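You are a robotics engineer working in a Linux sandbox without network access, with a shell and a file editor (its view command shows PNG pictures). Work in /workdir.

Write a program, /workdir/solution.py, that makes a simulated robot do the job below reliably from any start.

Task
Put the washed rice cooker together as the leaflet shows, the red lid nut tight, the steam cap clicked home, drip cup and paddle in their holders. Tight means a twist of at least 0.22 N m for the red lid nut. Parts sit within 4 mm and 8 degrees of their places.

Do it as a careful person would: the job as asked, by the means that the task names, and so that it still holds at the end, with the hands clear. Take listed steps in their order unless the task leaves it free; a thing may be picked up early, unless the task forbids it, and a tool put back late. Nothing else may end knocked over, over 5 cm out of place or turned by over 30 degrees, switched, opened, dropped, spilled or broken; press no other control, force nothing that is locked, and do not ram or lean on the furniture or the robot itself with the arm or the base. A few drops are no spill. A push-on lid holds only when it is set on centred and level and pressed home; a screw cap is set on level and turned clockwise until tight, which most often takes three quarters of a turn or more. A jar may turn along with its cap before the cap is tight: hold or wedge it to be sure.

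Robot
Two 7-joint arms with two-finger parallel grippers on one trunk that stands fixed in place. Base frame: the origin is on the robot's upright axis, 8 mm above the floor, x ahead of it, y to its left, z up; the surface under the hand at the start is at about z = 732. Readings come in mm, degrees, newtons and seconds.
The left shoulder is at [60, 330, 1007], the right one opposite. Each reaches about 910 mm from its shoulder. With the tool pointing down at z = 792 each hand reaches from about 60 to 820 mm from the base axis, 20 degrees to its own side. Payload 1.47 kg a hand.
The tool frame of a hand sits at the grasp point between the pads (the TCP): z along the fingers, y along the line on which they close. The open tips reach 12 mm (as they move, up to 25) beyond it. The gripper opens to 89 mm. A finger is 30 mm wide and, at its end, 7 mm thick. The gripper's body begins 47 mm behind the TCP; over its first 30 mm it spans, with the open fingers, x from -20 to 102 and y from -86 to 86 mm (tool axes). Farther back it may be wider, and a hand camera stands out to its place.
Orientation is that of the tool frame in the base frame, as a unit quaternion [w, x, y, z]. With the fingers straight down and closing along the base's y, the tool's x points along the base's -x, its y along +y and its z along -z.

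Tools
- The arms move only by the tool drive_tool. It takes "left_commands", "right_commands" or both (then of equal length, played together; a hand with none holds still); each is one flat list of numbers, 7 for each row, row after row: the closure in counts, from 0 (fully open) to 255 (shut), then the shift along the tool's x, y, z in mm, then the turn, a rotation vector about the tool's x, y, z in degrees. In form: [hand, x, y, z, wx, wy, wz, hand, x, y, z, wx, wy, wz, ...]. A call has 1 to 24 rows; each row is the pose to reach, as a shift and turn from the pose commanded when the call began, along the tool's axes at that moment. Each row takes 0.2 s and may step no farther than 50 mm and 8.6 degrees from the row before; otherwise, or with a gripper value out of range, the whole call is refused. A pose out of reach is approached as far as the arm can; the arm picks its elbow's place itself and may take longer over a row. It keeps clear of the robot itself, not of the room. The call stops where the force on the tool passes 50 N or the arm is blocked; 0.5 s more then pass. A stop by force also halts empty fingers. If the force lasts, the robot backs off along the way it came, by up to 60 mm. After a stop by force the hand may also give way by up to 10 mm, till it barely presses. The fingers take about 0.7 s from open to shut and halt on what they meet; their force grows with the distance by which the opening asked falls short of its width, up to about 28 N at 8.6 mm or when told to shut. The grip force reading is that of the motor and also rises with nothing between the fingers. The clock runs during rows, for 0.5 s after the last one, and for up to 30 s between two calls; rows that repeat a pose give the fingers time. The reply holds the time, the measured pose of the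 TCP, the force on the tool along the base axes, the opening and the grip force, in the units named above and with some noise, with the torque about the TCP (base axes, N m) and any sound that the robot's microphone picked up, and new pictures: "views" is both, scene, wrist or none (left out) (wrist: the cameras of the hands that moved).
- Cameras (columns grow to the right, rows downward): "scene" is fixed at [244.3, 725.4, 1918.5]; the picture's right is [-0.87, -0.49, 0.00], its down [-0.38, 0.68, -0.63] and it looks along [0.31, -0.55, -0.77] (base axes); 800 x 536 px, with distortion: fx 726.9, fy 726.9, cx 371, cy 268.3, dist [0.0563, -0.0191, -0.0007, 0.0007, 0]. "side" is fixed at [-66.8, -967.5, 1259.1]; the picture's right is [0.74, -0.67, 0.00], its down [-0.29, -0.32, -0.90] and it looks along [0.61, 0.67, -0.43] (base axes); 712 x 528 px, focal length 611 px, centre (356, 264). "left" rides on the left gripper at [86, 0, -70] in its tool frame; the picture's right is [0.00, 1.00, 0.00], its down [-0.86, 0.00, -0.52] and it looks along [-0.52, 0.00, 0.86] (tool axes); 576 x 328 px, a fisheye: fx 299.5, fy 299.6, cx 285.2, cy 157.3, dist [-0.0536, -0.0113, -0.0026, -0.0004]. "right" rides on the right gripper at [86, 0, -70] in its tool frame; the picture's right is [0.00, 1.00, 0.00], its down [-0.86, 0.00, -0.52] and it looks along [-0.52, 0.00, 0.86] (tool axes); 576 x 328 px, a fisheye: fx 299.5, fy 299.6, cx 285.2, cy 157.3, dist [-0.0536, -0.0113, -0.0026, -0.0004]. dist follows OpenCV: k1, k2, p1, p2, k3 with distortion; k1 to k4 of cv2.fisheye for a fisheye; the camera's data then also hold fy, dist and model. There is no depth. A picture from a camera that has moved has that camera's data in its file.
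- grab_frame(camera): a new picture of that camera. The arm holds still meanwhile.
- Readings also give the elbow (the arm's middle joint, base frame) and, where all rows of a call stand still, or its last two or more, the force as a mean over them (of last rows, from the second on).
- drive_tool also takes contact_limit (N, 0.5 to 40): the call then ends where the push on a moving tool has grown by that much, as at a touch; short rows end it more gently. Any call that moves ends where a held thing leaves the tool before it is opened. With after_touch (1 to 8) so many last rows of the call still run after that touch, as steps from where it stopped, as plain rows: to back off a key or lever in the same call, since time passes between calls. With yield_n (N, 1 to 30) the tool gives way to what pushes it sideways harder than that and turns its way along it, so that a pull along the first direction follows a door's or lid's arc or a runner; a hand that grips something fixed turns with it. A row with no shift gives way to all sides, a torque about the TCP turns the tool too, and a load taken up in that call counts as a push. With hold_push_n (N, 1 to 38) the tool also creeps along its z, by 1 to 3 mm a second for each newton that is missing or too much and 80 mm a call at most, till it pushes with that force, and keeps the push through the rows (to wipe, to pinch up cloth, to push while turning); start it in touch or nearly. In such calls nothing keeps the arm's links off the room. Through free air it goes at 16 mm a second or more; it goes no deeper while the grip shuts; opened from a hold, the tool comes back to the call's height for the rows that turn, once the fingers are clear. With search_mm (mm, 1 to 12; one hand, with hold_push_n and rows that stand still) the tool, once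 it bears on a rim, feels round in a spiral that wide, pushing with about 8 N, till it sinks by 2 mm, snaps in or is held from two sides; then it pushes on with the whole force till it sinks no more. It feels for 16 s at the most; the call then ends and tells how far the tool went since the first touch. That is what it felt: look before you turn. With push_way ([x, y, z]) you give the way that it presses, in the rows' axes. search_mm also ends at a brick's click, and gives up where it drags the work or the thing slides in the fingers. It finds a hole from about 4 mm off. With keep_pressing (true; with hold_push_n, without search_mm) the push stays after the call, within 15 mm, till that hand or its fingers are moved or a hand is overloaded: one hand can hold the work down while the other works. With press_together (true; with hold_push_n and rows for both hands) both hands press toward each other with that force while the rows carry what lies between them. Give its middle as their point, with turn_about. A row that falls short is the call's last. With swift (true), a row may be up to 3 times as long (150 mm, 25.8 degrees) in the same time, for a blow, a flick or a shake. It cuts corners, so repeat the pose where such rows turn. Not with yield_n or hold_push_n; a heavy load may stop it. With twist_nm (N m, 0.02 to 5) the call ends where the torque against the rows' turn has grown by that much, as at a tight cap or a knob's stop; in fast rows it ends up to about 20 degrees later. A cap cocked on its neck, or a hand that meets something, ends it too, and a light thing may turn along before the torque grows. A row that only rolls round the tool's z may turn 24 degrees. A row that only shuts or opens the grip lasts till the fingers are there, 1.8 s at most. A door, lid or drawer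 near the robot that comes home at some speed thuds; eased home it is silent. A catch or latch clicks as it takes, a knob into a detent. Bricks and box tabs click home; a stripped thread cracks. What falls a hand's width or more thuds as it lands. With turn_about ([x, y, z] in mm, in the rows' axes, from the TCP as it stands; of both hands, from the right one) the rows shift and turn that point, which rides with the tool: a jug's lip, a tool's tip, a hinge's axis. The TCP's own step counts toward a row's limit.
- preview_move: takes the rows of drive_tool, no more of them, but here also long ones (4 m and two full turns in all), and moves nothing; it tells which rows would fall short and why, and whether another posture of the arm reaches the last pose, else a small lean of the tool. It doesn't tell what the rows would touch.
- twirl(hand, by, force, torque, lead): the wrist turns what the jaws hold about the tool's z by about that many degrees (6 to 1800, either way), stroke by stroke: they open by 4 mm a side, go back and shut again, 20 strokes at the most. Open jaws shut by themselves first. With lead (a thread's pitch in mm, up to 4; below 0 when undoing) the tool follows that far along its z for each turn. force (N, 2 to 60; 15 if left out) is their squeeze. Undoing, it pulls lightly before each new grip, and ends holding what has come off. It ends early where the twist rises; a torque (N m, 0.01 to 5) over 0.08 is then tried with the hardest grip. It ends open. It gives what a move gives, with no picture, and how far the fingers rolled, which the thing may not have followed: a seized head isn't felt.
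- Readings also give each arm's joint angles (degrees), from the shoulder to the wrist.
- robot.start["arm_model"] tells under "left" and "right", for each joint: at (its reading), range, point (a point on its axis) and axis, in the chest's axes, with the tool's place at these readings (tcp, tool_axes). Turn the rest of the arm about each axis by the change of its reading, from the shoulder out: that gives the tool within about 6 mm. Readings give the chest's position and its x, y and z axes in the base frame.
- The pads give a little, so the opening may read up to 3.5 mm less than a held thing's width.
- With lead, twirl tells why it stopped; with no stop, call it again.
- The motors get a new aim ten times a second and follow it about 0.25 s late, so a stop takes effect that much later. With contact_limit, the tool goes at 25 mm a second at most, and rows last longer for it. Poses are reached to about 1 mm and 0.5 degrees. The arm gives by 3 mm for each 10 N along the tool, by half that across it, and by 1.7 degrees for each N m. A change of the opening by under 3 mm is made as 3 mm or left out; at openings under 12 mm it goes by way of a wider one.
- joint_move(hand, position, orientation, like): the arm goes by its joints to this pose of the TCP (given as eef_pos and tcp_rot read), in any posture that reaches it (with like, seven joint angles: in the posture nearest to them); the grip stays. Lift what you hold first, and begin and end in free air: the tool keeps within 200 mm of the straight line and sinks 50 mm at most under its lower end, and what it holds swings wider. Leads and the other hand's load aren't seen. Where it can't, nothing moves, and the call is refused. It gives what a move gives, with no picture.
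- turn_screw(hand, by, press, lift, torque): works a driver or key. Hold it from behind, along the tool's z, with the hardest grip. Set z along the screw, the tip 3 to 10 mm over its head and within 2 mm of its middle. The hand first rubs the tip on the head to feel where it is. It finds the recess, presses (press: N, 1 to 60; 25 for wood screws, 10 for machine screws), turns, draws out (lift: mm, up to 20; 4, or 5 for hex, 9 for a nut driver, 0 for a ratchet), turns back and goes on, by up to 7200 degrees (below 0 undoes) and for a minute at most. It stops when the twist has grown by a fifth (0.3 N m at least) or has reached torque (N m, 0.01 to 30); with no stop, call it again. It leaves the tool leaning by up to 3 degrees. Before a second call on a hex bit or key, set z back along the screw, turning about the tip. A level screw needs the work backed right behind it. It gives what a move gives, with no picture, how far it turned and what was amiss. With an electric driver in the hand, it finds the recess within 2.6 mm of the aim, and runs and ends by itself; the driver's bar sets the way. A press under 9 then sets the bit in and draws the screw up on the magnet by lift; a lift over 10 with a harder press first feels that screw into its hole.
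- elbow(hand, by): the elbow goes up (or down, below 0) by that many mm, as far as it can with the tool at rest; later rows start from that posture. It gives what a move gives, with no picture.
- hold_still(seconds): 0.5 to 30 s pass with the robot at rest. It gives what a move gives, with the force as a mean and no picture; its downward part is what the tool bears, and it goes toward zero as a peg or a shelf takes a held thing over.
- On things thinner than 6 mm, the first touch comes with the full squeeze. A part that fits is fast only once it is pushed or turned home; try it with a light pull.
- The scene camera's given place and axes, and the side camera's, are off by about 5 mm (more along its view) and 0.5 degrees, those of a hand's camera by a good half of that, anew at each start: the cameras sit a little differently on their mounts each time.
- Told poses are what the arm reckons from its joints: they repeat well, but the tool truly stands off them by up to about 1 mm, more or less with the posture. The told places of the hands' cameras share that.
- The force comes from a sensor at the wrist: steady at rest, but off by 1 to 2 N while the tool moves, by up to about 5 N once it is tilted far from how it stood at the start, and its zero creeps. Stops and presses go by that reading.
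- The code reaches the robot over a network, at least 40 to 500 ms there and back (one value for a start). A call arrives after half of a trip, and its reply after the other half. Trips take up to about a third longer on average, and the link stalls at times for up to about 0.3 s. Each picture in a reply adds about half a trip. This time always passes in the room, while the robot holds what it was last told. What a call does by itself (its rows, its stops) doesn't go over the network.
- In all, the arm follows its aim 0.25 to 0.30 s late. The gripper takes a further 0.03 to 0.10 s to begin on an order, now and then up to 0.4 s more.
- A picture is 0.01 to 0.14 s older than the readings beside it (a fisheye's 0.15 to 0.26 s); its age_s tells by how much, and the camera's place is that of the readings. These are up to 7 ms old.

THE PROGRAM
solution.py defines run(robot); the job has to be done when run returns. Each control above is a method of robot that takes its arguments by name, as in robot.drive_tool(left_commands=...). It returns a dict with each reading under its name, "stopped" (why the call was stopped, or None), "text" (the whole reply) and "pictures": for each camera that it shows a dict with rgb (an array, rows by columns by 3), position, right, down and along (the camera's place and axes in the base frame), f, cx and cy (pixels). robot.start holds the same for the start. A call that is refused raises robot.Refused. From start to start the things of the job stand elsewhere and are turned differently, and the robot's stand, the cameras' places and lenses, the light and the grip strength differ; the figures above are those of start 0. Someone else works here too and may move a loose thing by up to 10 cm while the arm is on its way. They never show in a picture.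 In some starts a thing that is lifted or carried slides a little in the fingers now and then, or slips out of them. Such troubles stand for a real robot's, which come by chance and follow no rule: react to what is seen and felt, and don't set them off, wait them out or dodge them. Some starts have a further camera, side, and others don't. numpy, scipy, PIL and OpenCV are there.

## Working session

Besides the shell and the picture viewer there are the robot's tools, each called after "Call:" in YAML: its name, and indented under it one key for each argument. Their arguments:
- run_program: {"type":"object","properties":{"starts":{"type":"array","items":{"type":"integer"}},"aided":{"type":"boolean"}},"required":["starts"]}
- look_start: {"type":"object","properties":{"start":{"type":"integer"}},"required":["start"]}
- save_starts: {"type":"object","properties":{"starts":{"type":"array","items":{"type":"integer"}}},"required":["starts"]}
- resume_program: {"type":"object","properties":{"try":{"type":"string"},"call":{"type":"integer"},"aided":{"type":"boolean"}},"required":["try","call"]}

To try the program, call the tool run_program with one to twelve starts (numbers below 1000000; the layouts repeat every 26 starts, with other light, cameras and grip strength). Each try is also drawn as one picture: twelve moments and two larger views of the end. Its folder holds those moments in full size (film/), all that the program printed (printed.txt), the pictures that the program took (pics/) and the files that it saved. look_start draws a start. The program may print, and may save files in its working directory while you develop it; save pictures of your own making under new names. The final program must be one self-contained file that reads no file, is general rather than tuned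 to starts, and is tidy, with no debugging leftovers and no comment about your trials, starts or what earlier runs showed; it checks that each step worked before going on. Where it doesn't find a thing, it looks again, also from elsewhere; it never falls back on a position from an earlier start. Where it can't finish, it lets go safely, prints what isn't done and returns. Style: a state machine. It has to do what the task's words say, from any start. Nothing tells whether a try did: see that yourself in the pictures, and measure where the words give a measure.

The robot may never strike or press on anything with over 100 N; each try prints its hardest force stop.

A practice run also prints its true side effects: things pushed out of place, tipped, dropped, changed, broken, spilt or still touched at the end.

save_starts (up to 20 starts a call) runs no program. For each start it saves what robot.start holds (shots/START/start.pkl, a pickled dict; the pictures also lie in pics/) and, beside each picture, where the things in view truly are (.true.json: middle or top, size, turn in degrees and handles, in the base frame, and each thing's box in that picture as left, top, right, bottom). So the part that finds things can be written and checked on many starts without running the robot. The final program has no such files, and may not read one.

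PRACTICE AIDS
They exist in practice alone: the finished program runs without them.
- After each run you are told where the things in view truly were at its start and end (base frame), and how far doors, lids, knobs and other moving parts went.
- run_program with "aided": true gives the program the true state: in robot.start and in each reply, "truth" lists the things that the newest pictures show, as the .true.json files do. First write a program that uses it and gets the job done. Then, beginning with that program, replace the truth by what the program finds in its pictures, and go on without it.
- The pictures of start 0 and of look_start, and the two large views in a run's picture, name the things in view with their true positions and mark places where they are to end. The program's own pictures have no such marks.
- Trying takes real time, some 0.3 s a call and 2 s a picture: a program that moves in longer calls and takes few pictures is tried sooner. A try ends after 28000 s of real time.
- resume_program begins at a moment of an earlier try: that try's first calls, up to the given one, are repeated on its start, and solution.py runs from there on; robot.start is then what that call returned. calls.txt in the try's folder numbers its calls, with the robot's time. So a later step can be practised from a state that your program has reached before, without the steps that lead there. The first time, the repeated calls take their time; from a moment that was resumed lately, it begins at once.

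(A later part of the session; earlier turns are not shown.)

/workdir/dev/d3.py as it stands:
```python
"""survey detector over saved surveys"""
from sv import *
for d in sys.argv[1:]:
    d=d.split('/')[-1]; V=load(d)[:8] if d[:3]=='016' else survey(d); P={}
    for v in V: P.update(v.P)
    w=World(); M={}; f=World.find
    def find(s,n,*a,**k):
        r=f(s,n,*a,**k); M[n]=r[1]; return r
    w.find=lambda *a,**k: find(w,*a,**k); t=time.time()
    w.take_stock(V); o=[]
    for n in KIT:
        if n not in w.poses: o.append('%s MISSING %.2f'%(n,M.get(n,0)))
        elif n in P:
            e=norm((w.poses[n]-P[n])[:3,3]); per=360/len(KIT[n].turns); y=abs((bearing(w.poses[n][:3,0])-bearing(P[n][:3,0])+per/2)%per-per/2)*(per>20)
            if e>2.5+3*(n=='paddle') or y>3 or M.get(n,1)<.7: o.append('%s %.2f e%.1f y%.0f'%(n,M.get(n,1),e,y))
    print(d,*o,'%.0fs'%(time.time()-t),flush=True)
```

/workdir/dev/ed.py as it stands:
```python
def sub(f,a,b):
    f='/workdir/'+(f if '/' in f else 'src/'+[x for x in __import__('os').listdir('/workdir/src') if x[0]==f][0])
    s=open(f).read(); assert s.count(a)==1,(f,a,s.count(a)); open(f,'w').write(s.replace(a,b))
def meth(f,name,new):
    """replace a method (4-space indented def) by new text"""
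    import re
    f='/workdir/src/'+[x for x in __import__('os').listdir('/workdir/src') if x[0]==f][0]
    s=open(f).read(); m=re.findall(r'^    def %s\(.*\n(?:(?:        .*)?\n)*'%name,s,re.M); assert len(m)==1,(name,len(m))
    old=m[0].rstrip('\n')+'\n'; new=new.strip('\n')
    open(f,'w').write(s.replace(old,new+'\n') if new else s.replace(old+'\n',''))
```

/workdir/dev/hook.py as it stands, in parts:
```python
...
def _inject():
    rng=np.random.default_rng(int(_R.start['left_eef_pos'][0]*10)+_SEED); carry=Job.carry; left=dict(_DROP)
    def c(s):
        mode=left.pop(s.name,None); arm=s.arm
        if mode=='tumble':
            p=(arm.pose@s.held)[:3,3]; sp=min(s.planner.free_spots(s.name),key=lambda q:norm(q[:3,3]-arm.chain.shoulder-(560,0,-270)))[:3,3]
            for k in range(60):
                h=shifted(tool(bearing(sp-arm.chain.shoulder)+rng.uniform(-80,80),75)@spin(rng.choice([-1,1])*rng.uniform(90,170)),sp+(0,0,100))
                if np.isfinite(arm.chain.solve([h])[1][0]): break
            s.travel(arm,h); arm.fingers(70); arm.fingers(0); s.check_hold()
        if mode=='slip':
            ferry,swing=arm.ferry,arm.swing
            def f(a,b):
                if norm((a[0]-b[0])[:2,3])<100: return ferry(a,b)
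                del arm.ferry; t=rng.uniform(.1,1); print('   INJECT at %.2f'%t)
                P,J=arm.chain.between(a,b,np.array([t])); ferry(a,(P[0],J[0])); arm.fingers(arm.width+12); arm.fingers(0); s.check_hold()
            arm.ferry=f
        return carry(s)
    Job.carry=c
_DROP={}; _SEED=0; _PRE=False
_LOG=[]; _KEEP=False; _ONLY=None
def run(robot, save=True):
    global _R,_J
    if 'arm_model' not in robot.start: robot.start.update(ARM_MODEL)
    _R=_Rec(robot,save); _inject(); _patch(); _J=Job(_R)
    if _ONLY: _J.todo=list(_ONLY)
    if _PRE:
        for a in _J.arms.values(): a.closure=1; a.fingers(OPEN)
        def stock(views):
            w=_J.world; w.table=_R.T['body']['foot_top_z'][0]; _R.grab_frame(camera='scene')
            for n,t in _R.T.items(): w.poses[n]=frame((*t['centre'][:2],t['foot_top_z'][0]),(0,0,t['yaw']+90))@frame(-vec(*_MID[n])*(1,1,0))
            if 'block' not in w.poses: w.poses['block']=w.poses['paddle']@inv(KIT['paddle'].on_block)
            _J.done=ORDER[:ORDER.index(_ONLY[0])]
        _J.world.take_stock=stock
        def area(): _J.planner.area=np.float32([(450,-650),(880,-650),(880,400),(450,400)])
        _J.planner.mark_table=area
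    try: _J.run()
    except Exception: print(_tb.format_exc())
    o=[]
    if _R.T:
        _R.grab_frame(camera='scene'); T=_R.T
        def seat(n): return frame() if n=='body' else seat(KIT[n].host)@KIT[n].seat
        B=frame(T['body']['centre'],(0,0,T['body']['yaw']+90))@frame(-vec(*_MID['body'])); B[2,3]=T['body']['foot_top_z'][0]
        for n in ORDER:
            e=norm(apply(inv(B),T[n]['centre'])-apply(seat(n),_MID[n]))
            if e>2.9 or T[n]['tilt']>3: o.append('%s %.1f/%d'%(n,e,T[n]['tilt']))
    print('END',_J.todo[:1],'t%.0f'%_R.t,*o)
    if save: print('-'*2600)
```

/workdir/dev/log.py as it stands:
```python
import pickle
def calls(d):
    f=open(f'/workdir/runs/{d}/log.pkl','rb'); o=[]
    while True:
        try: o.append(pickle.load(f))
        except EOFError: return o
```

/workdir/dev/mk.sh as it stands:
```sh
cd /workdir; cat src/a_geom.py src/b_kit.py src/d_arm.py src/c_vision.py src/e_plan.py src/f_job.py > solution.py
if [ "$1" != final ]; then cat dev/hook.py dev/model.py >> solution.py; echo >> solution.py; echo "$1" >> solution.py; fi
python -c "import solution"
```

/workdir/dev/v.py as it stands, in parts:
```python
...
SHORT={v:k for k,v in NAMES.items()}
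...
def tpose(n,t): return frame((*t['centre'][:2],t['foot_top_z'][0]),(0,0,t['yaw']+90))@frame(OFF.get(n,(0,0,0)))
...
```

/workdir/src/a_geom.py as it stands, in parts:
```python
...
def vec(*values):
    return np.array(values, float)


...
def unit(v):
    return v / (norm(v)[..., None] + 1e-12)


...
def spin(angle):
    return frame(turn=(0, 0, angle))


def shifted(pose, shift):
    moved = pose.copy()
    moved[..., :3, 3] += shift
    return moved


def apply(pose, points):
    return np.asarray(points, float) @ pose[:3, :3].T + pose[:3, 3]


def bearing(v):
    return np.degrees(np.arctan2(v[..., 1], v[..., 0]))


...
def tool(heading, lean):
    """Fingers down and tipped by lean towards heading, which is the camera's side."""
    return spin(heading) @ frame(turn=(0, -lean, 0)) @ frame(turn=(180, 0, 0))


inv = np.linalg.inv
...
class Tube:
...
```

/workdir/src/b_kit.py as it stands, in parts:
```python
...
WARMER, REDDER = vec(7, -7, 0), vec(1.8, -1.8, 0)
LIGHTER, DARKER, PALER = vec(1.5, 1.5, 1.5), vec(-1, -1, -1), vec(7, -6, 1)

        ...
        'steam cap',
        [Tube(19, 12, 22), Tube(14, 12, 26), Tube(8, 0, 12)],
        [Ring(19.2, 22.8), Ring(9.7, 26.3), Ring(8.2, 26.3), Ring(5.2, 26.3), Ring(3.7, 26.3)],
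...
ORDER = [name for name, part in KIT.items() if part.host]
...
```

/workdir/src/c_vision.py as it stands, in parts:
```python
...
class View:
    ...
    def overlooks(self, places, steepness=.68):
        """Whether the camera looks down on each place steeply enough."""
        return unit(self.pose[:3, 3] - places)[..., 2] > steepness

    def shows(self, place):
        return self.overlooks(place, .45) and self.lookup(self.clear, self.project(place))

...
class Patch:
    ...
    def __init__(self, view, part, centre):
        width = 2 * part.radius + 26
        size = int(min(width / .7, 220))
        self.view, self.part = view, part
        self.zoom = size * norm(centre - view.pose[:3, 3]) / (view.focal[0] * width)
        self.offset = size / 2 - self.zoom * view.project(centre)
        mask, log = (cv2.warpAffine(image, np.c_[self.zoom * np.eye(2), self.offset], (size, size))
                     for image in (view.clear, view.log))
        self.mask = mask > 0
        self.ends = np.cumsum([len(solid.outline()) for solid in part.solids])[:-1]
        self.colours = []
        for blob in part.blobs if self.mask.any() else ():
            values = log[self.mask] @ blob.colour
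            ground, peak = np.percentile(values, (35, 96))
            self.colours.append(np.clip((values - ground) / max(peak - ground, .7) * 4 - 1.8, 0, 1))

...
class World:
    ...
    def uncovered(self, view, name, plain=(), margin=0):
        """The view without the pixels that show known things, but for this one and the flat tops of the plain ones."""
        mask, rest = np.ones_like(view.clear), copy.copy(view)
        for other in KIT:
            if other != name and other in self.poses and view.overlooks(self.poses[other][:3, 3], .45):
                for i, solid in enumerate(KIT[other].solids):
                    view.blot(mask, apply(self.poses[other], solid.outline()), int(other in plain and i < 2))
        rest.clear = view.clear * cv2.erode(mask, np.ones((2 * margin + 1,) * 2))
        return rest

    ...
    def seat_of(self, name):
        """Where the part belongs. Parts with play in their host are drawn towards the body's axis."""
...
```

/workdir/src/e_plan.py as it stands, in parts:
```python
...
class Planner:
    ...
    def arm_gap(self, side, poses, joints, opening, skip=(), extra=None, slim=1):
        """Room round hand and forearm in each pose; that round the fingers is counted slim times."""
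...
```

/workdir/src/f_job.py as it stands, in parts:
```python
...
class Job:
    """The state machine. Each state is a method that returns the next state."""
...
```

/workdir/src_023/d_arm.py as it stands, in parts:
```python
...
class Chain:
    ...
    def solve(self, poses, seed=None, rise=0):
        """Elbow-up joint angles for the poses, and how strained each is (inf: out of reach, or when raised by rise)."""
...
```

View /workdir/dev/a.png

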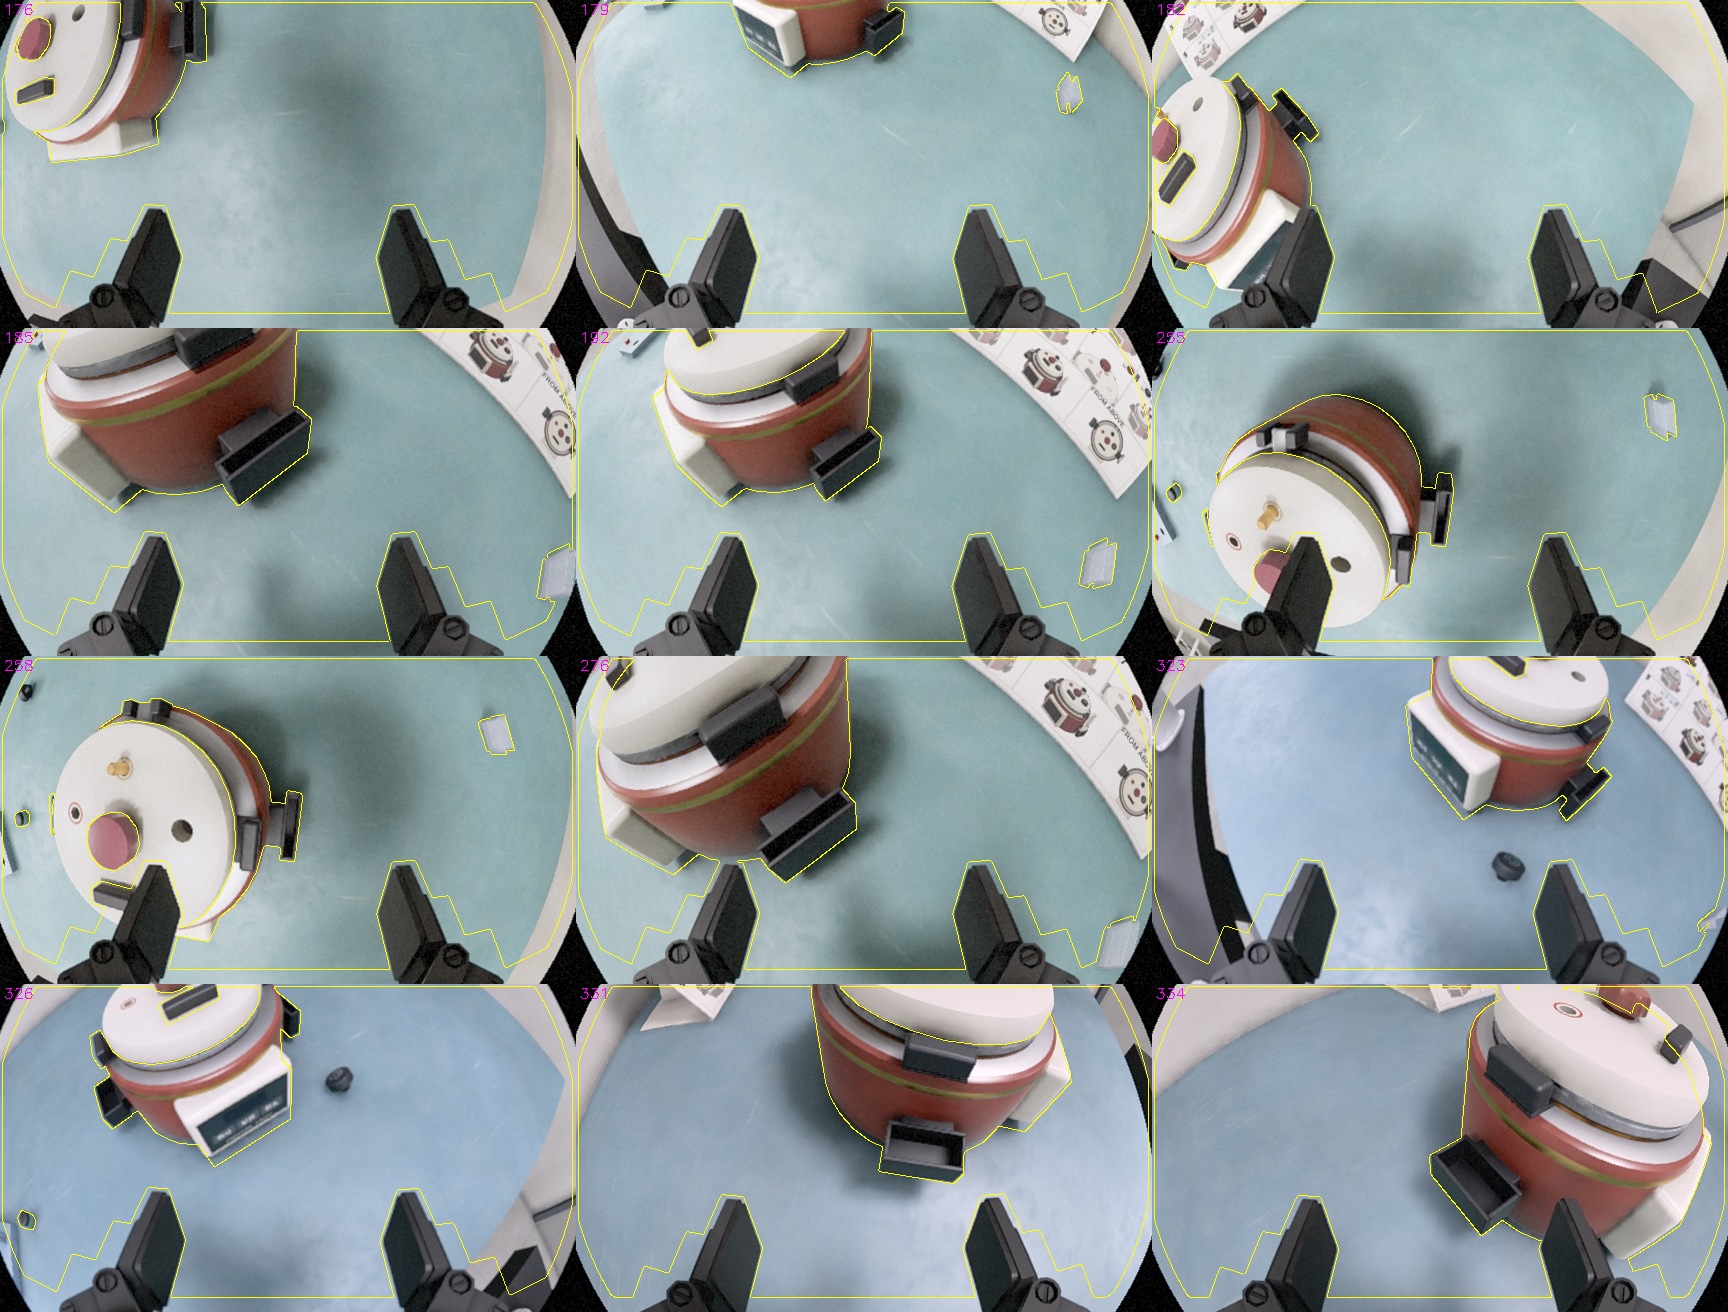

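```bash
cd /workdir/dev; python - <<'E'
from ed import *
sub('b',"Tube(14, 12, 26)","Tube(12.5, 12, 27)")
sub('b',"vec(-1, -1, -1)","vec(1.5, -2.4, -.4)")
sub('c',"max(peak - ground, .7)","max(peak - ground, 1.1)")
sub('c',"view.overlooks(self.poses[other][:3, 3], .45):","view.faces(self.poses[other][:3, 3]):")
sub('c','''    def shows(self, place):''','''    def faces(self, place):
        return unit(place - self.pose[:3, 3]) @ self.pose[:3, 2] > .35

    def shows(self, place):''')
E
(python ft.py 024_11 023_14 nut cap | awk '$9>.35' > o1.txt &  python ft.py 023_13  022_4 cap pin weight | awk '$9>.35' > o2.txt; wait); cat o1.txt o2.txt
```

```text
024_11 176 cap vis 0 dist 734 m 0.36 [-245.88 -474.92   22.35] tilt 102/90 sh 0.45 2.0s
024_11 185 cap vis 0 dist 659 m 0.37 [-201.65 -458.81   56.44] tilt 89/90 sh 0.44 3.7s
024_11 255 cap vis 1 dist 565 m 0.41 [-207.6  -456.64   11.25] tilt 89/90 sh 0.55 7.4s
024_11 357 cap vis 2 dist 597 m 0.36 [-184.08 -440.07   95.92] tilt 71/90 sh 0.41 5.1s
024_11 368 cap vis 1 dist 917 m 0.37 [  53.08 -574.92    6.68] tilt 42/90 sh 0.64 4.7s
024_11 387 cap vis 3 dist 411 m 0.67 [-0.48  0.49 -3.3 ] tilt 90/90 sh 0.74 4.8s
024_11 396 cap vis 3 dist 227 m 0.76 [-1.24  0.14 -1.49] tilt 89/90 sh 0.79 5.1s
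024_11 406 cap vis 3 dist 343 m 0.72 [-1.63  0.31 -2.35] tilt 89/90 sh 0.71 2.0s
023_14 240 nut vis 3 dist 367 m 0.70 [-0.04 -0.44  2.42] tilt 90/90 sh 0.77 4.0s
023_14 250 nut vis 3 dist 217 m 0.80 [-0.15 -0.2  -0.54] tilt 90/90 sh 0.77 2.0s
023_14 265 nut vis 3 dist 334 m 0.83 [-1.41 -0.3   3.47] tilt 89/90 sh 0.83 3.0s
023_14 274 nut vis 3 dist 226 m 0.80 [-1.24 -0.42  1.32] tilt 90/90 sh 0.73 1.8s
023_14 285 nut vis 3 dist 338 m 0.88 [-1.36 -0.06  2.61] tilt 90/90 sh 0.76 2.7s
023_14 294 nut vis 3 dist 206 m 0.79 [-1.43 -0.15  1.32] tilt 89/90 sh 0.67 1.6s
023_14 329 nut vis 3 dist 343 m 0.77 [ 0.4  -0.49  0.04] tilt 89/90 sh 0.86 1.7s
023_14 338 nut vis 2 dist 382 m 0.83 [-0.33  1.43 -2.64] tilt 89/90 sh 0.86 2.0s
023_14 347 nut vis 3 dist 377 m 0.81 [ 0.28 -0.5   1.05] tilt 89/90 sh 0.83 2.2s
023_14 356 nut vis 3 dist 228 m 0.85 [ 0.06 -0.2   0.47] tilt 89/90 sh 0.83 1.6s
023_14 365 nut vis 3 dist 352 m 0.90 [ 0.25 -0.2  -0.5 ] tilt 89/90 sh 0.89 3.1s
023_13 320 cap vis 3 dist 365 m 0.78 [ 0.54 -0.11  3.31] tilt 47/45 sh 0.70 2.7s
023_13 354 cap vis 0 dist 438 m 0.37 [461.53 -72.35   2.41] tilt 71/45 sh 0.57 4.5s
023_13 374 cap vis 1 dist 424 m 0.37 [195.27  64.52  90.8 ] tilt 94/45 sh 0.55 1.3s
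023_13 394 cap vis 3 dist 240 m 0.89 [-0.32 -1.06  0.1 ] tilt 47/45 sh 0.79 4.2s
023_13 483 pin vis 3 dist 386 m 0.79 [ 1.11 -0.91  1.22] tilt 82/83 sh 0.85 4.1s
023_13 494 pin vis 3 dist 232 m 0.80 [ 0.51 -0.74  1.36] tilt 82/83 sh 0.72 2.5s
023_13 555 weight vis 2 dist 402 m 0.50 [ 2.65  0.95 -6.58] tilt 0/90 sh 0.59 1.4s
023_13 564 weight vis 2 dist 410 m 0.56 [-1.85 -0.52 -4.1 ] tilt 89/90 sh 0.85 2.2s
023_13 614 weight vis 2 dist 434 m 0.77 [0.88 1.09 1.55] tilt 90/90 sh 0.92 4.9s
023_13 624 weight vis 3 dist 233 m 0.67 [-0.53 -0.12  0.32] tilt 90/90 sh 0.64 3.7s
023_13 721 weight vis 3 dist 262 m 0.36 [  30.88 -112.78    2.27] tilt 0/0 sh 0.39 3.9s
022_4 282 cap vis 2 dist 351 m 0.97 [ 2.18 -0.75  0.94] tilt 179/180 sh 0.87 4.1s
022_4 321 cap vis 2 dist 352 m 0.90 [ 1.37 -0.6  -1.53] tilt 172/180 sh 0.88 4.1s
```

```bash
cd /workdir/dev; python - <<'E'
from ed import *
sub('dev/hook.py',"""                h=shifted(tool(bearing(sp-arm.chain.shoulder)+rng.uniform(-80,80),75)@spin(rng.choice([-1,1])*rng.uniform(90,170)),sp+(0,0,100))
                if np.isfinite(arm.chain.solve([h])[1][0]): break
""","""                h=shifted(tool(bearing(sp-arm.chain.shoulder)+rng.uniform(-80,80),rng.uniform(40,75))@spin(rng.choice([-1,1])*rng.uniform(90,170)),sp+(0,0,55+k))
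                j,st=arm.chain.solve([h])
                if np.isfinite(st[0]) and s.planner.arm_gap(arm.side,h[None],j,70,(s.name,))[0]>12: break
""")
sub('dev/hook.py',"    Job.carry=c\n","""    Job.carry=c; fin=Job.finish
    def f(s):
        if _DROP and len(s.todo)>1: print('Not done: SKIP',s.todo.pop(0)); s.failures=0; s.failed_moves=[]; return s.plan
        return fin(s)
    Job.finish=f
""")
E
(python d3.py ../runs/016_* > o1.txt & python d3.py ../runs/022_* > o2.txt; wait); cat o1.txt o2.txt | grep -o "\(pot\|weight\|MISS[A-Z]*\) [^ ]* [^ ]*" | sort | tr '\n' ';'; cat d3.py | tail -8;  bash mk.sh "_PRE=True; _SEED=1; _ONLY=ORDER[5:]; _DROP=dict(nut='tumble',cap='tumble',pin='tumble',weight='tumble',cup='tumble',paddle='slip')"
```

```text
pot 0.66 e2.3;pot 0.69 e1.5;pot 0.83 e2.6;weight 0.61 e2.3;weight 0.69 e2.8;weight 0.74 e2.6;    w.find=lambda *a,**k: find(w,*a,**k); t=time.time()
    w.take_stock(V); o=[]
    for n in KIT:
        if n not in w.poses: o.append('%s MISSING %.2f'%(n,M.get(n,0)))
        elif n in P:
            e=norm((w.poses[n]-P[n])[:3,3]); per=360/len(KIT[n].turns); y=abs((bearing(w.poses[n][:3,0])-bearing(P[n][:3,0])+per/2)%per-per/2)*(per>20)
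            if e>2.5+3*(n=='paddle') or y>3 or M.get(n,1)<.7: o.append('%s %.2f e%.1f y%.0f'%(n,M.get(n,1),e,y))
    print(d,*o,'%.0fs'%(time.time()-t),flush=True)
```

Call:
resume_program:
  try: "022_start11"
  call: 166
  aided: true

```text
start 11: the program crashed; ended at 423 s after 123 calls; force stops 0; side effects: rc cap is still touched; picture: runs/025_start11/film.png
truly, at the start (base frame, mm): rice cooker body middle [675.0, -224.0, 816.0], turned -98.0 degrees; inner pot middle [840.0, 33.0, 798.0], turned -100.0 degrees; steaming insert middle [632.0, 19.0, 773.0], turned -101.0 degrees; grey sealing gasket middle [589.0, -477.0, 749.0], turned -106.0 degrees; steel pressure plate middle [798.0, -519.0, 768.0], turned -102.0 degrees; cream lid shell middle [549.0, -689.0, 762.0], turned -107.0 degrees; pressure weight middle [679.0, 127.0, 755.0], turned -97.0 degrees; red float pin middle [575.0, 287.0, 762.0], turned -75.0 degrees; drip cup middle [775.0, -652.0, 766.0], turned -71.0 degrees; rice paddle middle [652.0, 281.0, 829.0], turned -75.0 degrees; red lid nut middle [513.0, 125.0, 754.0], turned -64.0 degrees; black steam cap middle [591.0, 245.0, 765.0], turned -75.0 degrees; draining block middle [620.0, 273.0, 763.0], turned -75.0 degrees
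truly, at the end (base frame, mm): rice cooker body middle [675.0, -224.0, 816.0], turned -98.0 degrees; inner pot middle [683.0, -227.0, 833.0], turned -98.0 degrees; grey sealing gasket middle [683.0, -227.0, 872.0], turned -84.0 degrees; steel pressure plate middle [693.0, -229.0, 899.0], turned -98.0 degrees; cream lid shell middle [683.0, -228.0, 902.0], turned -98.0 degrees; pressure weight middle [679.0, 127.0, 755.0], turned -97.0 degrees; red float pin middle [575.0, 287.0, 762.0], turned -75.0 degrees; drip cup middle [775.0, -652.0, 766.0], turned -71.0 degrees; rice paddle middle [652.0, 281.0, 829.0], turned -75.0 degrees; red lid nut middle [513.0, 125.0, 754.0], turned -64.0 degrees; black steam cap middle [590.0, 245.0, 815.0], turned -75.0 degrees; draining block middle [620.0, 273.0, 763.0], turned -75.0 degrees
241.1 794.7] F [ 0.4 -0.2  1.6] T0.03 w 52.1 
      .116 r [106.    0.4  -0.2  -0.1  -0.    0.    0. ]  [588.8 241.1 794.5] F [ 0.3 -0.6  1.6] T0.04 w 52.1 
      .117 r [106.    0.4   0.   -0.1   0.   -0.   -0. ]  [588.9 241.1 795.7] F [ 0.7 -0.4  1.5] T0.06 w 52.1 
      .118 r [106.    0.   -0.    0.4   0.   -0.   -0. ]  [588.5 242.2 794.2] F [ 0.4 -0.4  1.6] T0.04 w 52.1 
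      .119 r [106.    0.1   0.4  -0.4   0.   -0.   -0. ]  [589.8 241.1 795.6] F [ 0.3 -0.2  1.5] T0.02 w 52.1 
      .120 r [106.   -0.1  -0.4   0.3   0.   -0.   -0. ]  [589.7 241.1 795.4] F [ 0.1 -0.3  1.7] T0.01 w 52.1 
      .121 r [255.   0.   0.   0.   0.  -0.  -0.]  [589.1 241.5 795.3] F [-0.1 -0.3  1.4] T0.00 w 37.5 
      .122 r [255.   25.    0.  -43.3  -0.   -0.   -0. ]  [589.  242.1 845.1] F [ 0.2 -0.2  0.8] T0.01 w 37.5 
== carry ['cap'] call 122 t 423 cpu 5
Traceback (most recent call last):
  File "solution.py", line 1872, in run
    try: _J.run()
         ~~~~~~^^
  File "solution.py", line 1324, in run
    state = state()
  File "solution.py", line 1825, in g
    r=f(s,*a)
  File "solution.py", line 1836, in c
    p=(arm.pose@s.held)[:3,3]; sp=min(s.planner.free_spots(s.name),key=lambda q:norm(q[:3,3]-arm.chain.shoulder-(560,0,-270)))[:3,3]
                                      ~~~~~~~~~~~~~~~~~~~~^^^^^^^^
  File "solution.py", line 1190, in free_spots
    if self.world.gap(np.vstack([points, points.mean(0)]), (name,)).min() > 30 and self.on_table(points):
                                                                                   ~~~~~~~~~~~~~^^^^^^^^
  File "solution.py", line 1196, in on_table
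    return all(cv2.pointPolygonTest(self.area, (x, y), False) >= 0 for x, y, _ in points)
  File "solution.py", line 1196, in <genexpr>
    return all(cv2.pointPolygonTest(self.area, (x, y), False) >= 0 for x, y, _ in points)
               ~~~~~~~~~~~~~~~~~~~~^^^^^^^^^^^^^^^^^^^^^^^^^^
cv2.error: OpenCV(4.12.0) /io/opencv/modules/imgproc/src/geometry.cpp:105: error: (-215:Assertion failed) total >= 0 && (depth == CV_32S || depth == CV_32F) in function 'pointPolygonTest'


Traceback (most recent call last):
  File "solution.py", line 1880, in run
    e=norm(apply(inv(B),T[n]['centre'])-apply(seat(n),_MID[n]))
                        ~^^^
KeyError: 'insert'
```

```bash
cd /workdir; python dev/rep.py 025
```

```text
025_start11 |nut <<Not found: steaming insert>> <<Not done: SKIP nut>> |cap r30 <<KeyError: 'insert'>>
```

```bash
cd /workdir/dev; python - <<'E'
from ed import *
sub('dev/hook.py',"            _J.done=ORDER[:ORDER.index(_ONLY[0])]\n","            _J.done=ORDER[:ORDER.index(_ONLY[0])]\n            for n in _J.done: w.poses.setdefault(n,w.seat_of(n))\n")
sub('dev/hook.py',"        for n in ORDER:\n","        for n in [n for n in ORDER if n in T]:\n")
E
bash mk.sh "_PRE=True; _SEED=1; _ONLY=ORDER[5:]; _DROP=dict(nut='tumble',cap='tumble',pin='tumble',weight='tumble',cup='tumble',paddle='slip')"
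```

```text
(no output)
```

Call:
resume_program:
  try: "022_start11"
  call: 166
  aided: true

```text
start 11: the program ran to its end; ended at 1233 s after 542 calls; force stops 0; side effects: none; picture: runs/026_start11/film.png
truly, at the start (base frame, mm): rice cooker body middle [675.0, -224.0, 816.0], turned -98.0 degrees; inner pot middle [840.0, 33.0, 798.0], turned -100.0 degrees; steaming insert middle [632.0, 19.0, 773.0], turned -101.0 degrees; grey sealing gasket middle [589.0, -477.0, 749.0], turned -106.0 degrees; steel pressure plate middle [798.0, -519.0, 768.0], turned -102.0 degrees; cream lid shell middle [549.0, -689.0, 762.0], turned -107.0 degrees; pressure weight middle [679.0, 127.0, 755.0], turned -97.0 degrees; red float pin middle [575.0, 287.0, 762.0], turned -75.0 degrees; drip cup middle [775.0, -652.0, 766.0], turned -71.0 degrees; rice paddle middle [652.0, 281.0, 829.0], turned -75.0 degrees; red lid nut middle [513.0, 125.0, 754.0], turned -64.0 degrees; black steam cap middle [591.0, 245.0, 765.0], turned -75.0 degrees; draining block middle [620.0, 273.0, 763.0], turned -75.0 degrees
truly, at the end (base frame, mm): rice cooker body middle [675.0, -224.0, 816.0], turned -98.0 degrees; inner pot middle [683.0, -227.0, 833.0], turned -98.0 degrees; grey sealing gasket middle [682.0, -227.0, 872.0], turned -83.0 degrees; steel pressure plate middle [691.0, -228.0, 899.0], turned -99.0 degrees; cream lid shell middle [682.0, -227.0, 902.0], turned -99.0 degrees; pressure weight middle [733.0, -234.0, 923.0], turned 51.0 degrees; red float pin middle [701.0, -177.0, 901.0], turned -7.0 degrees; drip cup middle [701.0, -101.0, 816.0], turned 82.0 degrees; rice paddle middle [664.0, -350.0, 854.0], turned 172.0 degrees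; red lid nut middle [682.0, -226.0, 918.0], turned -8.0 degrees; black steam cap middle [686.0, -280.0, 907.0], turned -96.0 degrees; draining block middle [620.0, 273.0, 763.0], turned -75.0 degrees
---------------------------------------------------------------------------------------------------------------------------------------------------------------------------------------------------------------------------------------------------------------------------------------------------------------------------------------------------------------------------------------------------------------------------------------------------------------------------------------------------------------------------------------------------------------------------------------------------------------------------------------------------------------------------------------------------------------------------------------------------------------------------------------------------------------------------------------------------------------------------------------------------------------------------------------------------------------------------------------------------------------------------------------------------------------------------------------------------------------------------------------------------------------------------------------------------------------------------------------------------------------------------------------------------------------------------------------------------------------------------------------------------------------------------------------------------------------------------------------------------------------------------------------------------------------------------------------------------------------------------------------------------------------------------------------------------------------------------------------------------------------------------------------------------------------------------------------------------------------------------------------------------------------------------------------------------------------------------------------------------------------------------------------------------------------------------------------------------------------------------------------------------------------------------------------------------------------------------------------------------------------------------------------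------------------------------------------------------------------------------------------------------------------------------------------------------------------------------------------------------------------------------------------------------------------------------------------------------------
```

```bash
cd /workdir; python dev/rep.py 026
```

```text
026_start11 |nut r0 <<Trouble: the red lid nut slipped out of the fingers>> RECOVER SEARCH r12 |cap r30 <<Trouble: the steam cap slipped out of the fingers>> RECOVER SEARCH r55 |pin r30 <<Trouble: the float pin slipped out of the fingers>> RECOVER SEARCH r83 (alig body 0.40 e1.8) (chec body 0.28 e1.9) |weight r30 <<Trouble: the pressure weight slipped out of the fingers>> RECOVER SEARCH l-125> r-32 |lid r-15 RECENTRE |paddle r-65 <<Trouble: the rice paddle slipped out of the fingers>> RECOVER SEARCH r-55 |cup r30> <<Trouble: the drip cup slipped out of the fingers>> RECOVER SEARCH r10 |lid | END [] t1233 paddle 7.0/6
```

```bash
cd /workdir; awk '/== align \[.paddle/{p=1} /== plan \[.cup/{p=0} p' runs/026_start11/printed.txt | cut -c1-220; python - <<'E'
import sys; sys.path.insert(0,'dev')
from ft import *
from log import calls
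C=[x for x in calls('026_start11') if not isinstance(x[2],str)]
T={SHORT[t['name']]:t for t in C[-1][2]['truth'] if t['name'] in SHORT}; B=tpose('body',T['body']); print(T['paddle'],T['body'],apply(inv(B),T['paddle']['centre']))
E
```

```text
== align ['paddle'] call 452 t 1074 cpu 67
   track see_held paddle 0.63 d [ 0.6 -0.5  0.4] [ 0.4 -0.2  0.4] err [ 0.7 -1.1 -1.1] yaw -0.6 tilt 0.5/2 | prior err [ 0.1 -1.1 -0.3] yaw -0.1 tilt 0.3/2
   hunt paddle 0.67 err [ 0.6 -1.  -1.2] yaw -0.5 tilt 1.0/2
   track sight body 0.94 d [-0.1 -2.  -1.3] [ 0.   0.  -0.7] err [ 0.1 -1.5  0.6] yaw -0.6 tilt 0.0/0 | prior err [0.5 0.4 1.9] yaw 0.2 tilt 0.0/0
      .455 r [255.   26.1   2.5  15.9   0.2   0.2   0. ]  [ 659.1 -381.5  973.3] F [ 2.1 -0.9  0.2] T0.27 w 20.4 
   track see_held paddle 0.68 d [ 0.1 -0.2  0.1] [-0.2  0.1  0. ] err [-0.1 -1.7 -0.7] yaw -0.5 tilt 0.5/1 | prior err [-0.2 -1.6 -0.5] yaw -0.6 tilt 0.3/1
   hunt paddle 0.68 err [-0.1 -1.6 -0.7] yaw -0.7 tilt 0.5/1
   track sight body 0.75 d [ 0.1  0.2 -0.4] [-0.  0. -0.] err [ 0.2 -1.3  0.2] yaw -0.6 tilt 0.0/0 | prior err [ 0.1 -1.5  0.6] yaw -0.6 tilt 0.0/0
== lower ['paddle'] call 457 t 1078 cpu 68
      .458 r [255.   21.3   0.3  15.2   0.2  -0.1  -0. ]  [ 659.1 -381.2  947.3] F [ 1.8 -0.7  0.8] T0.23 w 20.4 
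      .459 r [255.   -0.2  -0.5   0.   -0.    0.1  -0.5]  [ 660.  -381.   947.9] F [ 2.1 -0.7  0.8] T0.25 w 20.4 
      .460 r [255.    0.2   0.1   0.1   0.   -0.1   0.2]  [ 659.9 -380.9  947.7] F [ 1.8 -0.8  0.7] T0.23 w 20.4 
      .461 r [255.    0.    0.3   0.   -0.    0.   -0. ]  [ 658.7 -381.4  947.4] F [ 1.9 -0.6  0.9] T0.23 w 20.4 
      .462 r [255.   -0.3  -0.3   0.2   0.    0.   -0. ]  [ 659.8 -381.   947.6] F [ 1.9 -0.7  0.7] T0.24 w 20.4 
      .463 r [255.   -0.    0.2   0.1   0.    0.   -0. ]  [ 659.7 -381.1  947.7] F [ 2.2 -0.8  0.9] T0.28 w 20.4 
      .464 r [255.    6.7   0.1   4.7   0.    0.    0. ] {'contact_limit': 3} [ 659.  -380.4  938.9] F [ 1.7 -0.8  0.7] T0.22 w 20.4 
      .465 r [255.   27.3   0.3  19.2   0.    0.    0. ] {'contact_limit': 3} [ 659.2 -380.6  905.9] F [ 2.2 -0.5  0.6] T0.20 w 20.4 
      .466 r [255.   12.6   0.2   8.8   0.    0.    0. ] {'contact_limit': 3} [ 659.4 -380.5  902.2] F [ 1.9 -1.   1.6] T0.23 w 20.4 stopped in row 6 (right hand): the force on the tool changed by as muc
      .467 r [255.    9.5   0.1   6.7   0.   -0.   -0. ] {'contact_limit': 3} [ 659.4 -380.6  902.2] F [ 1.9 -0.5  1.5] T0.21 w 20.4 stopped in row 3 (right hand): the force on the tool changed by as muc
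== release ['paddle'] call 467 t 1091 cpu 68
      .468 r [255.   -2.   -0.   -1.4  -0.   -0.   -0. ]  [ 659.4 -380.5  904.6] F [ 1.8 -0.5  1.3] T0.23 w 20.4 
      .469 r [255.    1.6   0.   -3.6  -0.    4.    0. ]  [ 659.  -381.8  905.6] F [2.5 2.2 1. ] T0.29 w 20.4 
      .470 r [255.    2.3   0.    1.9  -0.    0.   -0. ]  [ 658.7 -382.2  903.5] F [2.5 2.  3.2] T0.14 w 20.4 
      .471 r [157.  -0.  -0.   0.  -0.   0.  -0.]  [ 658.6 -384.3  902.4] F [ 1.6 -0.4  1.2] T0.19 w 33.9 
      .472 r [157.  -37.1  -0.3 -30.4  -0.    0.   -0. ]  [ 658.  -384.5  950.1] F [ 1.5 -0.7  0.8] T0.18 w 34.4 
== check ['paddle'] call 472 t 1097 cpu 68
   track sight body 0.70 d [ 0.   0.3 -0. ] [-0.   0.  -0.1] err [ 0.3 -1.   0.2] yaw -0.7 tilt 0.0/0 | prior err [ 0.2 -1.3  0.2] yaw -0.6 tilt 0.0/0
   track sight paddle 0.68 d [ 1.1  1.2 -0.2] [-0.   6.2 -0.1] err [-0.2 -0.5 -0.5] yaw -0.6 tilt 6.2/6 | prior err [ -0.5 -10.6   0.2] yaw -0.6 tilt 0.0/6
== advance ['paddle'] call 474 t 1098 cpu 68
The rice paddle is in place.
{'name': 'rice paddle', 'centre': [664.0, -350.0, 854.0], 'size': [56.0, 10.0, 165.0], 'yaw': 172.0, 'tilt': 6, 'foot_top_z': [771.0, 937.0]} {'name': 'rice cooker body', 'centre': [675.0, -224.0, 816.0], 'size': [281.0, 231.0, 149.0], 'yaw': -98.0, 'tilt': 0, 'foot_top_z': [742.0, 891.0]} [  -1.86 -123.8   112.  ]
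```

```bash
cd /workdir; grep -A12 "def lean_paddle" src_022/f_job.py; grep -H "^END" runs/01[7-9]*/printed.txt runs/02[01]*/printed.txt | cut -c1-200; grep -c lean_paddle runs/01[7-9]*/solution.py runs/02[01]*/solution.py | tr '\n' ' '; for d in 022_start0 022_start10 022_start11 022_start5; do grep -B2 -A9 "== release \[.paddle" runs/$d/printed.txt | cut -c1-150; done
```

```text
    def lean_paddle(self):
        """Stands the paddle against its holder's outer wall, so that it has no room to tip over."""
        outward = -self.world.poses['body'][:3, 1]
        self.arm.nudge(2.5 * UP)
        self.arm.nudge(4 * outward, 1.5)
        self.goal = shifted(self.goal, 2.5 * outward)
        self.arm.nudge(-3 * UP, 1.5)

    def at_nut(self, foot, lean):
        """The hand's pose with its pads beside a nut that stands at foot."""
        hand = shifted(tool(bearing(foot - self.arm.chain.shoulder), lean), foot + 14 * UP)
        return hand @ frame(-PAD)

runs/017_start19/printed.txt:END todo ['nut', 'cap', 'pin', 'weight', 'paddle', 'cup'] t 500.0
runs/017_start23/printed.txt:END todo ['pot', 'insert', 'gasket', 'plate', 'lid', 'nut', 'cap', 'pin', 'weight', 'paddle', 'cup'] t 91.7
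runs/020_start19/printed.txt:END todo ['paddle', 'cup'] t 835.4
runs/020_start2/printed.txt:END todo [] t 1050.9
runs/020_start23/printed.txt:END todo [] t 737.8
runs/020_start9/printed.txt:END todo ['pot', 'insert', 'gasket', 'plate', 'lid', 'nut', 'cap', 'pin', 'weight', 'paddle', 'cup'] t 33.9
runs/017_start19/solution.py:0 runs/017_start23/solution.py:0 runs/018_start23/solution.py:0 runs/019_start23/solution.py:0 runs/020_start19/solution.py:0 runs/020_start2/solution.py:0 runs/020_start23/solution.py:0 runs/020_start9/solution.py:0 runs/021_start23/solution.py:0       .415 r [255.    7.1  -0.    3.9   0.    0.    0. ] {'contact_limit': 3} [ 662.9 -350.9  882.9] F [ 2.   0.2 -1.1] T0.34 w 20.1 stopped in row 6 
      .416 r [255.    4.7  -0.    2.5  -0.   -0.   -0. ] {'contact_limit': 3} [ 663.  -350.9  882.9] F [ 1.8  0.6 -1.3] T0.30 w 20.1 stopped in row 4 
== release ['paddle'] call 416 t 707 cpu 27
      .417 r [255.   -2.2   0.   -1.2  -0.   -0.   -0. ]  [ 663.  -351.1  884.8] F [ 1.5  0.4 -2. ] T0.28 w 20.1 
      .418 r [255.    1.9  -0.   -3.5   0.   -0.   -0. ]  [ 662.2 -352.1  885.6] F [ 2.4  3.3 -1.8] T0.28 w 20.1 
      .419 r [255.    2.6  -0.    1.4   0.   -0.   -0. ]  [ 662.6 -352.8  882.5] F [ 1.4  3.3 -0.8] T0.27 w 20.1 
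      .420 r [157.   0.  -0.   0.   0.  -0.   0.]  [ 662.2 -354.4  882.4] F [ 1.8  0.  -1.7] T0.33 w 34.0 
      .421 r [157.  -42.2   0.  -22.9  -0.   -0.    0. ]  [ 662.2 -354.5  930.4] F [ 1.6  0.3 -1.9] T0.30 w 34.0 
== check ['paddle'] call 421 t 714 cpu 27
   track see_cooker body 0.73 d [-0.2 -0.4 -0.1] [ 0.  -0.   0.2] err [-0.2 -1.7  1.6] yaw -0.0 tilt 0.0/0 | prior err [ 0.  -1.4  1.7] yaw -0.2 tilt 
   track see_cooker paddle 0.75 d [-0.9 -0.4  0.3] [ 0. -0. -0.] err [-0.5  1.   2. ] yaw -0.2 tilt 0.0/6 | prior err [-0.8  1.9  1.7] yaw -0.2 tilt 0
== advance ['paddle'] call 423 t 715 cpu 27
      .429 r [255.    8.5   0.    3.9  -0.   -0.   -0. ] {'contact_limit': 3} [ 688.1 -281.5  906.5] F [0.7 0.  0.5] T0.12 w 20.5 stopped in row 6 (ri
      .430 r [255.    5.8   0.    2.6   0.    0.   -0. ] {'contact_limit': 3} [ 688.1 -281.6  906.5] F [0.8 0.  0.4] T0.11 w 20.5 stopped in row 3 (ri
== release ['paddle'] call 430 t 782 cpu 27
      .431 r [255.   -2.3  -0.   -1.    0.    0.    0. ]  [ 688.4 -281.2  908.8] F [ 0.4  0.1 -0.3] T0.17 w 20.5 
      .432 r [255.    1.6  -0.   -3.7   0.    0.   -0. ]  [ 687.8 -283.9  909.5] F [ 0.5  0.8 -0.1] T0.09 w 20.5 
      .433 r [255.    2.7   0.    1.2   0.    0.    0. ]  [ 688.2 -284.3  906.5] F [0.8 2.3 1.3] T0.13 w 20.5 
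      .434 r [157.   0.   0.   0.   0.   0.   0.]  [ 688.2 -284.6  906.3] F [ 0.7  0.  -0.1] T0.11 w 34.6 
      .435 r [157.  -43.8  -0.3 -19.6   0.    0.    0. ]  [ 687.7 -284.9  953.3] F [0.1 0.1 0.2] T0.03 w 34.6 
== check ['paddle'] call 435 t 790 cpu 27
   track see_cooker body 0.69 d [-0.1  0.1  0. ] [-0.   0.  -0.1] err [ 0.7 -0.9  0.6] yaw -0.9 tilt 0.0/0 | prior err [ 0.8 -1.   0.5] yaw -0.8 tilt 
   track see_cooker paddle 0.61 d [-0.4 -2.3  0.3] [ 0. -0.  0.] err [-0.1  0.7  0.8] yaw -0.8 tilt 0.0/3 | prior err [-2.3  1.2  0.5] yaw -0.8 tilt 0
== advance ['paddle'] call 437 t 791 cpu 27
      .402 r [255.    8.    0.1   3.6  -0.    0.   -0. ] {'contact_limit': 3} [ 661.4 -383.5  895.7] F [ 2.7 -0.4  1.8] T0.35 w 20.4 stopped in row 7 
      .403 r [255.    5.7   0.1   2.5  -0.    0.   -0. ] {'contact_limit': 3} [ 661.2 -383.2  895.7] F [ 2.4 -0.3  1.9] T0.33 w 20.4 stopped in row 4 
== release ['paddle'] call 403 t 610 cpu 20
      .404 r [255.   -2.3  -0.   -1.    0.    0.    0. ]  [ 661.1 -383.3  897.7] F [ 2.4 -0.3  0.8] T0.33 w 20.4 
      .405 r [255.    1.6   0.1  -3.7   0.    0.    0. ]  [ 660.8 -385.8  898. ] F [2.4 0.9 1.2] T0.32 w 20.4 
      .406 r [255.    2.7   0.    1.2   0.    0.    0. ]  [ 660.8 -386.1  895.3] F [3.1 1.9 2.4] T0.26 w 20.4 
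      .407 r [157.   0.   0.   0.   0.   0.   0.]  [ 660.9 -387.7  895.2] F [ 2.7 -0.5  1.2] T0.37 w 33.9 
      .408 r [157.  -44.   -0.5 -19.3   0.    0.    0. ]  [ 660.5 -387.3  943. ] F [ 2.4 -0.4  1. ] T0.33 w 33.9 
== check ['paddle'] call 408 t 616 cpu 20
   track see_cooker body 0.74 d [ 0.3  0.4 -0.2] [-0.   0.  -0.2] err [ 0.5 -0.9  0.2] yaw -0.4 tilt 0.0/0 | prior err [ 0.1 -1.2  0.4] yaw -0.1 tilt 
   track see_cooker paddle 0.62 d [-1.2 -1.6  0.4] [ 0. -0.  0.] err [-0.2  0.   0.8] yaw -0.1 tilt 0.0/4 | prior err [-1.6  1.4  0.4] yaw -0.1 tilt 0
== advance ['paddle'] call 410 t 617 cpu 20
      .481 r [255.    8.3   0.1   3.9  -0.   -0.   -0. ] {'contact_limit': 3} [ 682.9 -320.1  908.2] F [ 0.2  1.1 -0.4] T-0.01 w 20.3 stopped in row 5
      .482 r [255.    5.9   0.    2.7  -0.   -0.    0. ] {'contact_limit': 3} [ 682.4 -320.5  908.2] F [ 0.3  0.9 -0.4] T0.01 w 20.3 stopped in row 3 
== release ['paddle'] call 482 t 762 cpu 30
      .483 r [255.   -2.3  -0.   -1.1   0.   -0.   -0. ]  [ 682.1 -320.8  910.4] F [ 0.1  0.7 -1.3] T0.01 w 20.3 
      .484 r [255.    1.7  -0.   -3.6  -0.   -0.   -0. ]  [ 682.3 -323.8  910.9] F [-0.1  3.  -1.3] T0.03 w 20.3 
      .485 r [255.    2.7   0.    1.3  -0.   -0.   -0. ]  [ 682.8 -324.5  908.2] F [0.2 1.9 0.2] T0.07 w 20.3 
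      .486 r [157.   0.   0.  -0.  -0.  -0.  -0.]  [ 682.8 -324.7  908. ] F [ 0.4  0.7 -1.1] T0.05 w 34.4 
      .487 r [157.  -43.5  -0.3 -20.2  -0.   -0.   -0. ]  [ 682.4 -324.8  955.8] F [ 0.1  1.1 -1.3] T0.01 w 34.4 
== check ['paddle'] call 487 t 768 cpu 30
   track see_cooker body 0.66 d [-0.1  0.5 -0. ] [-0.   0.  -0.4] err [ 0.1 -0.3 -0.2] yaw -1.1 tilt 0.0/0 | prior err [ 0.2 -0.9 -0.2] yaw -0.8 tilt 
   track see_cooker paddle 0.70 d [-0.2 -1.8  0.5] [ 0. -0.  0.] err [-0.3  0.3  0.3] yaw -0.8 tilt 0.0/3 | prior err [-2.1  0.5 -0.2] yaw -0.8 tilt 0
== advance ['paddle'] call 489 t 769 cpu 31
```

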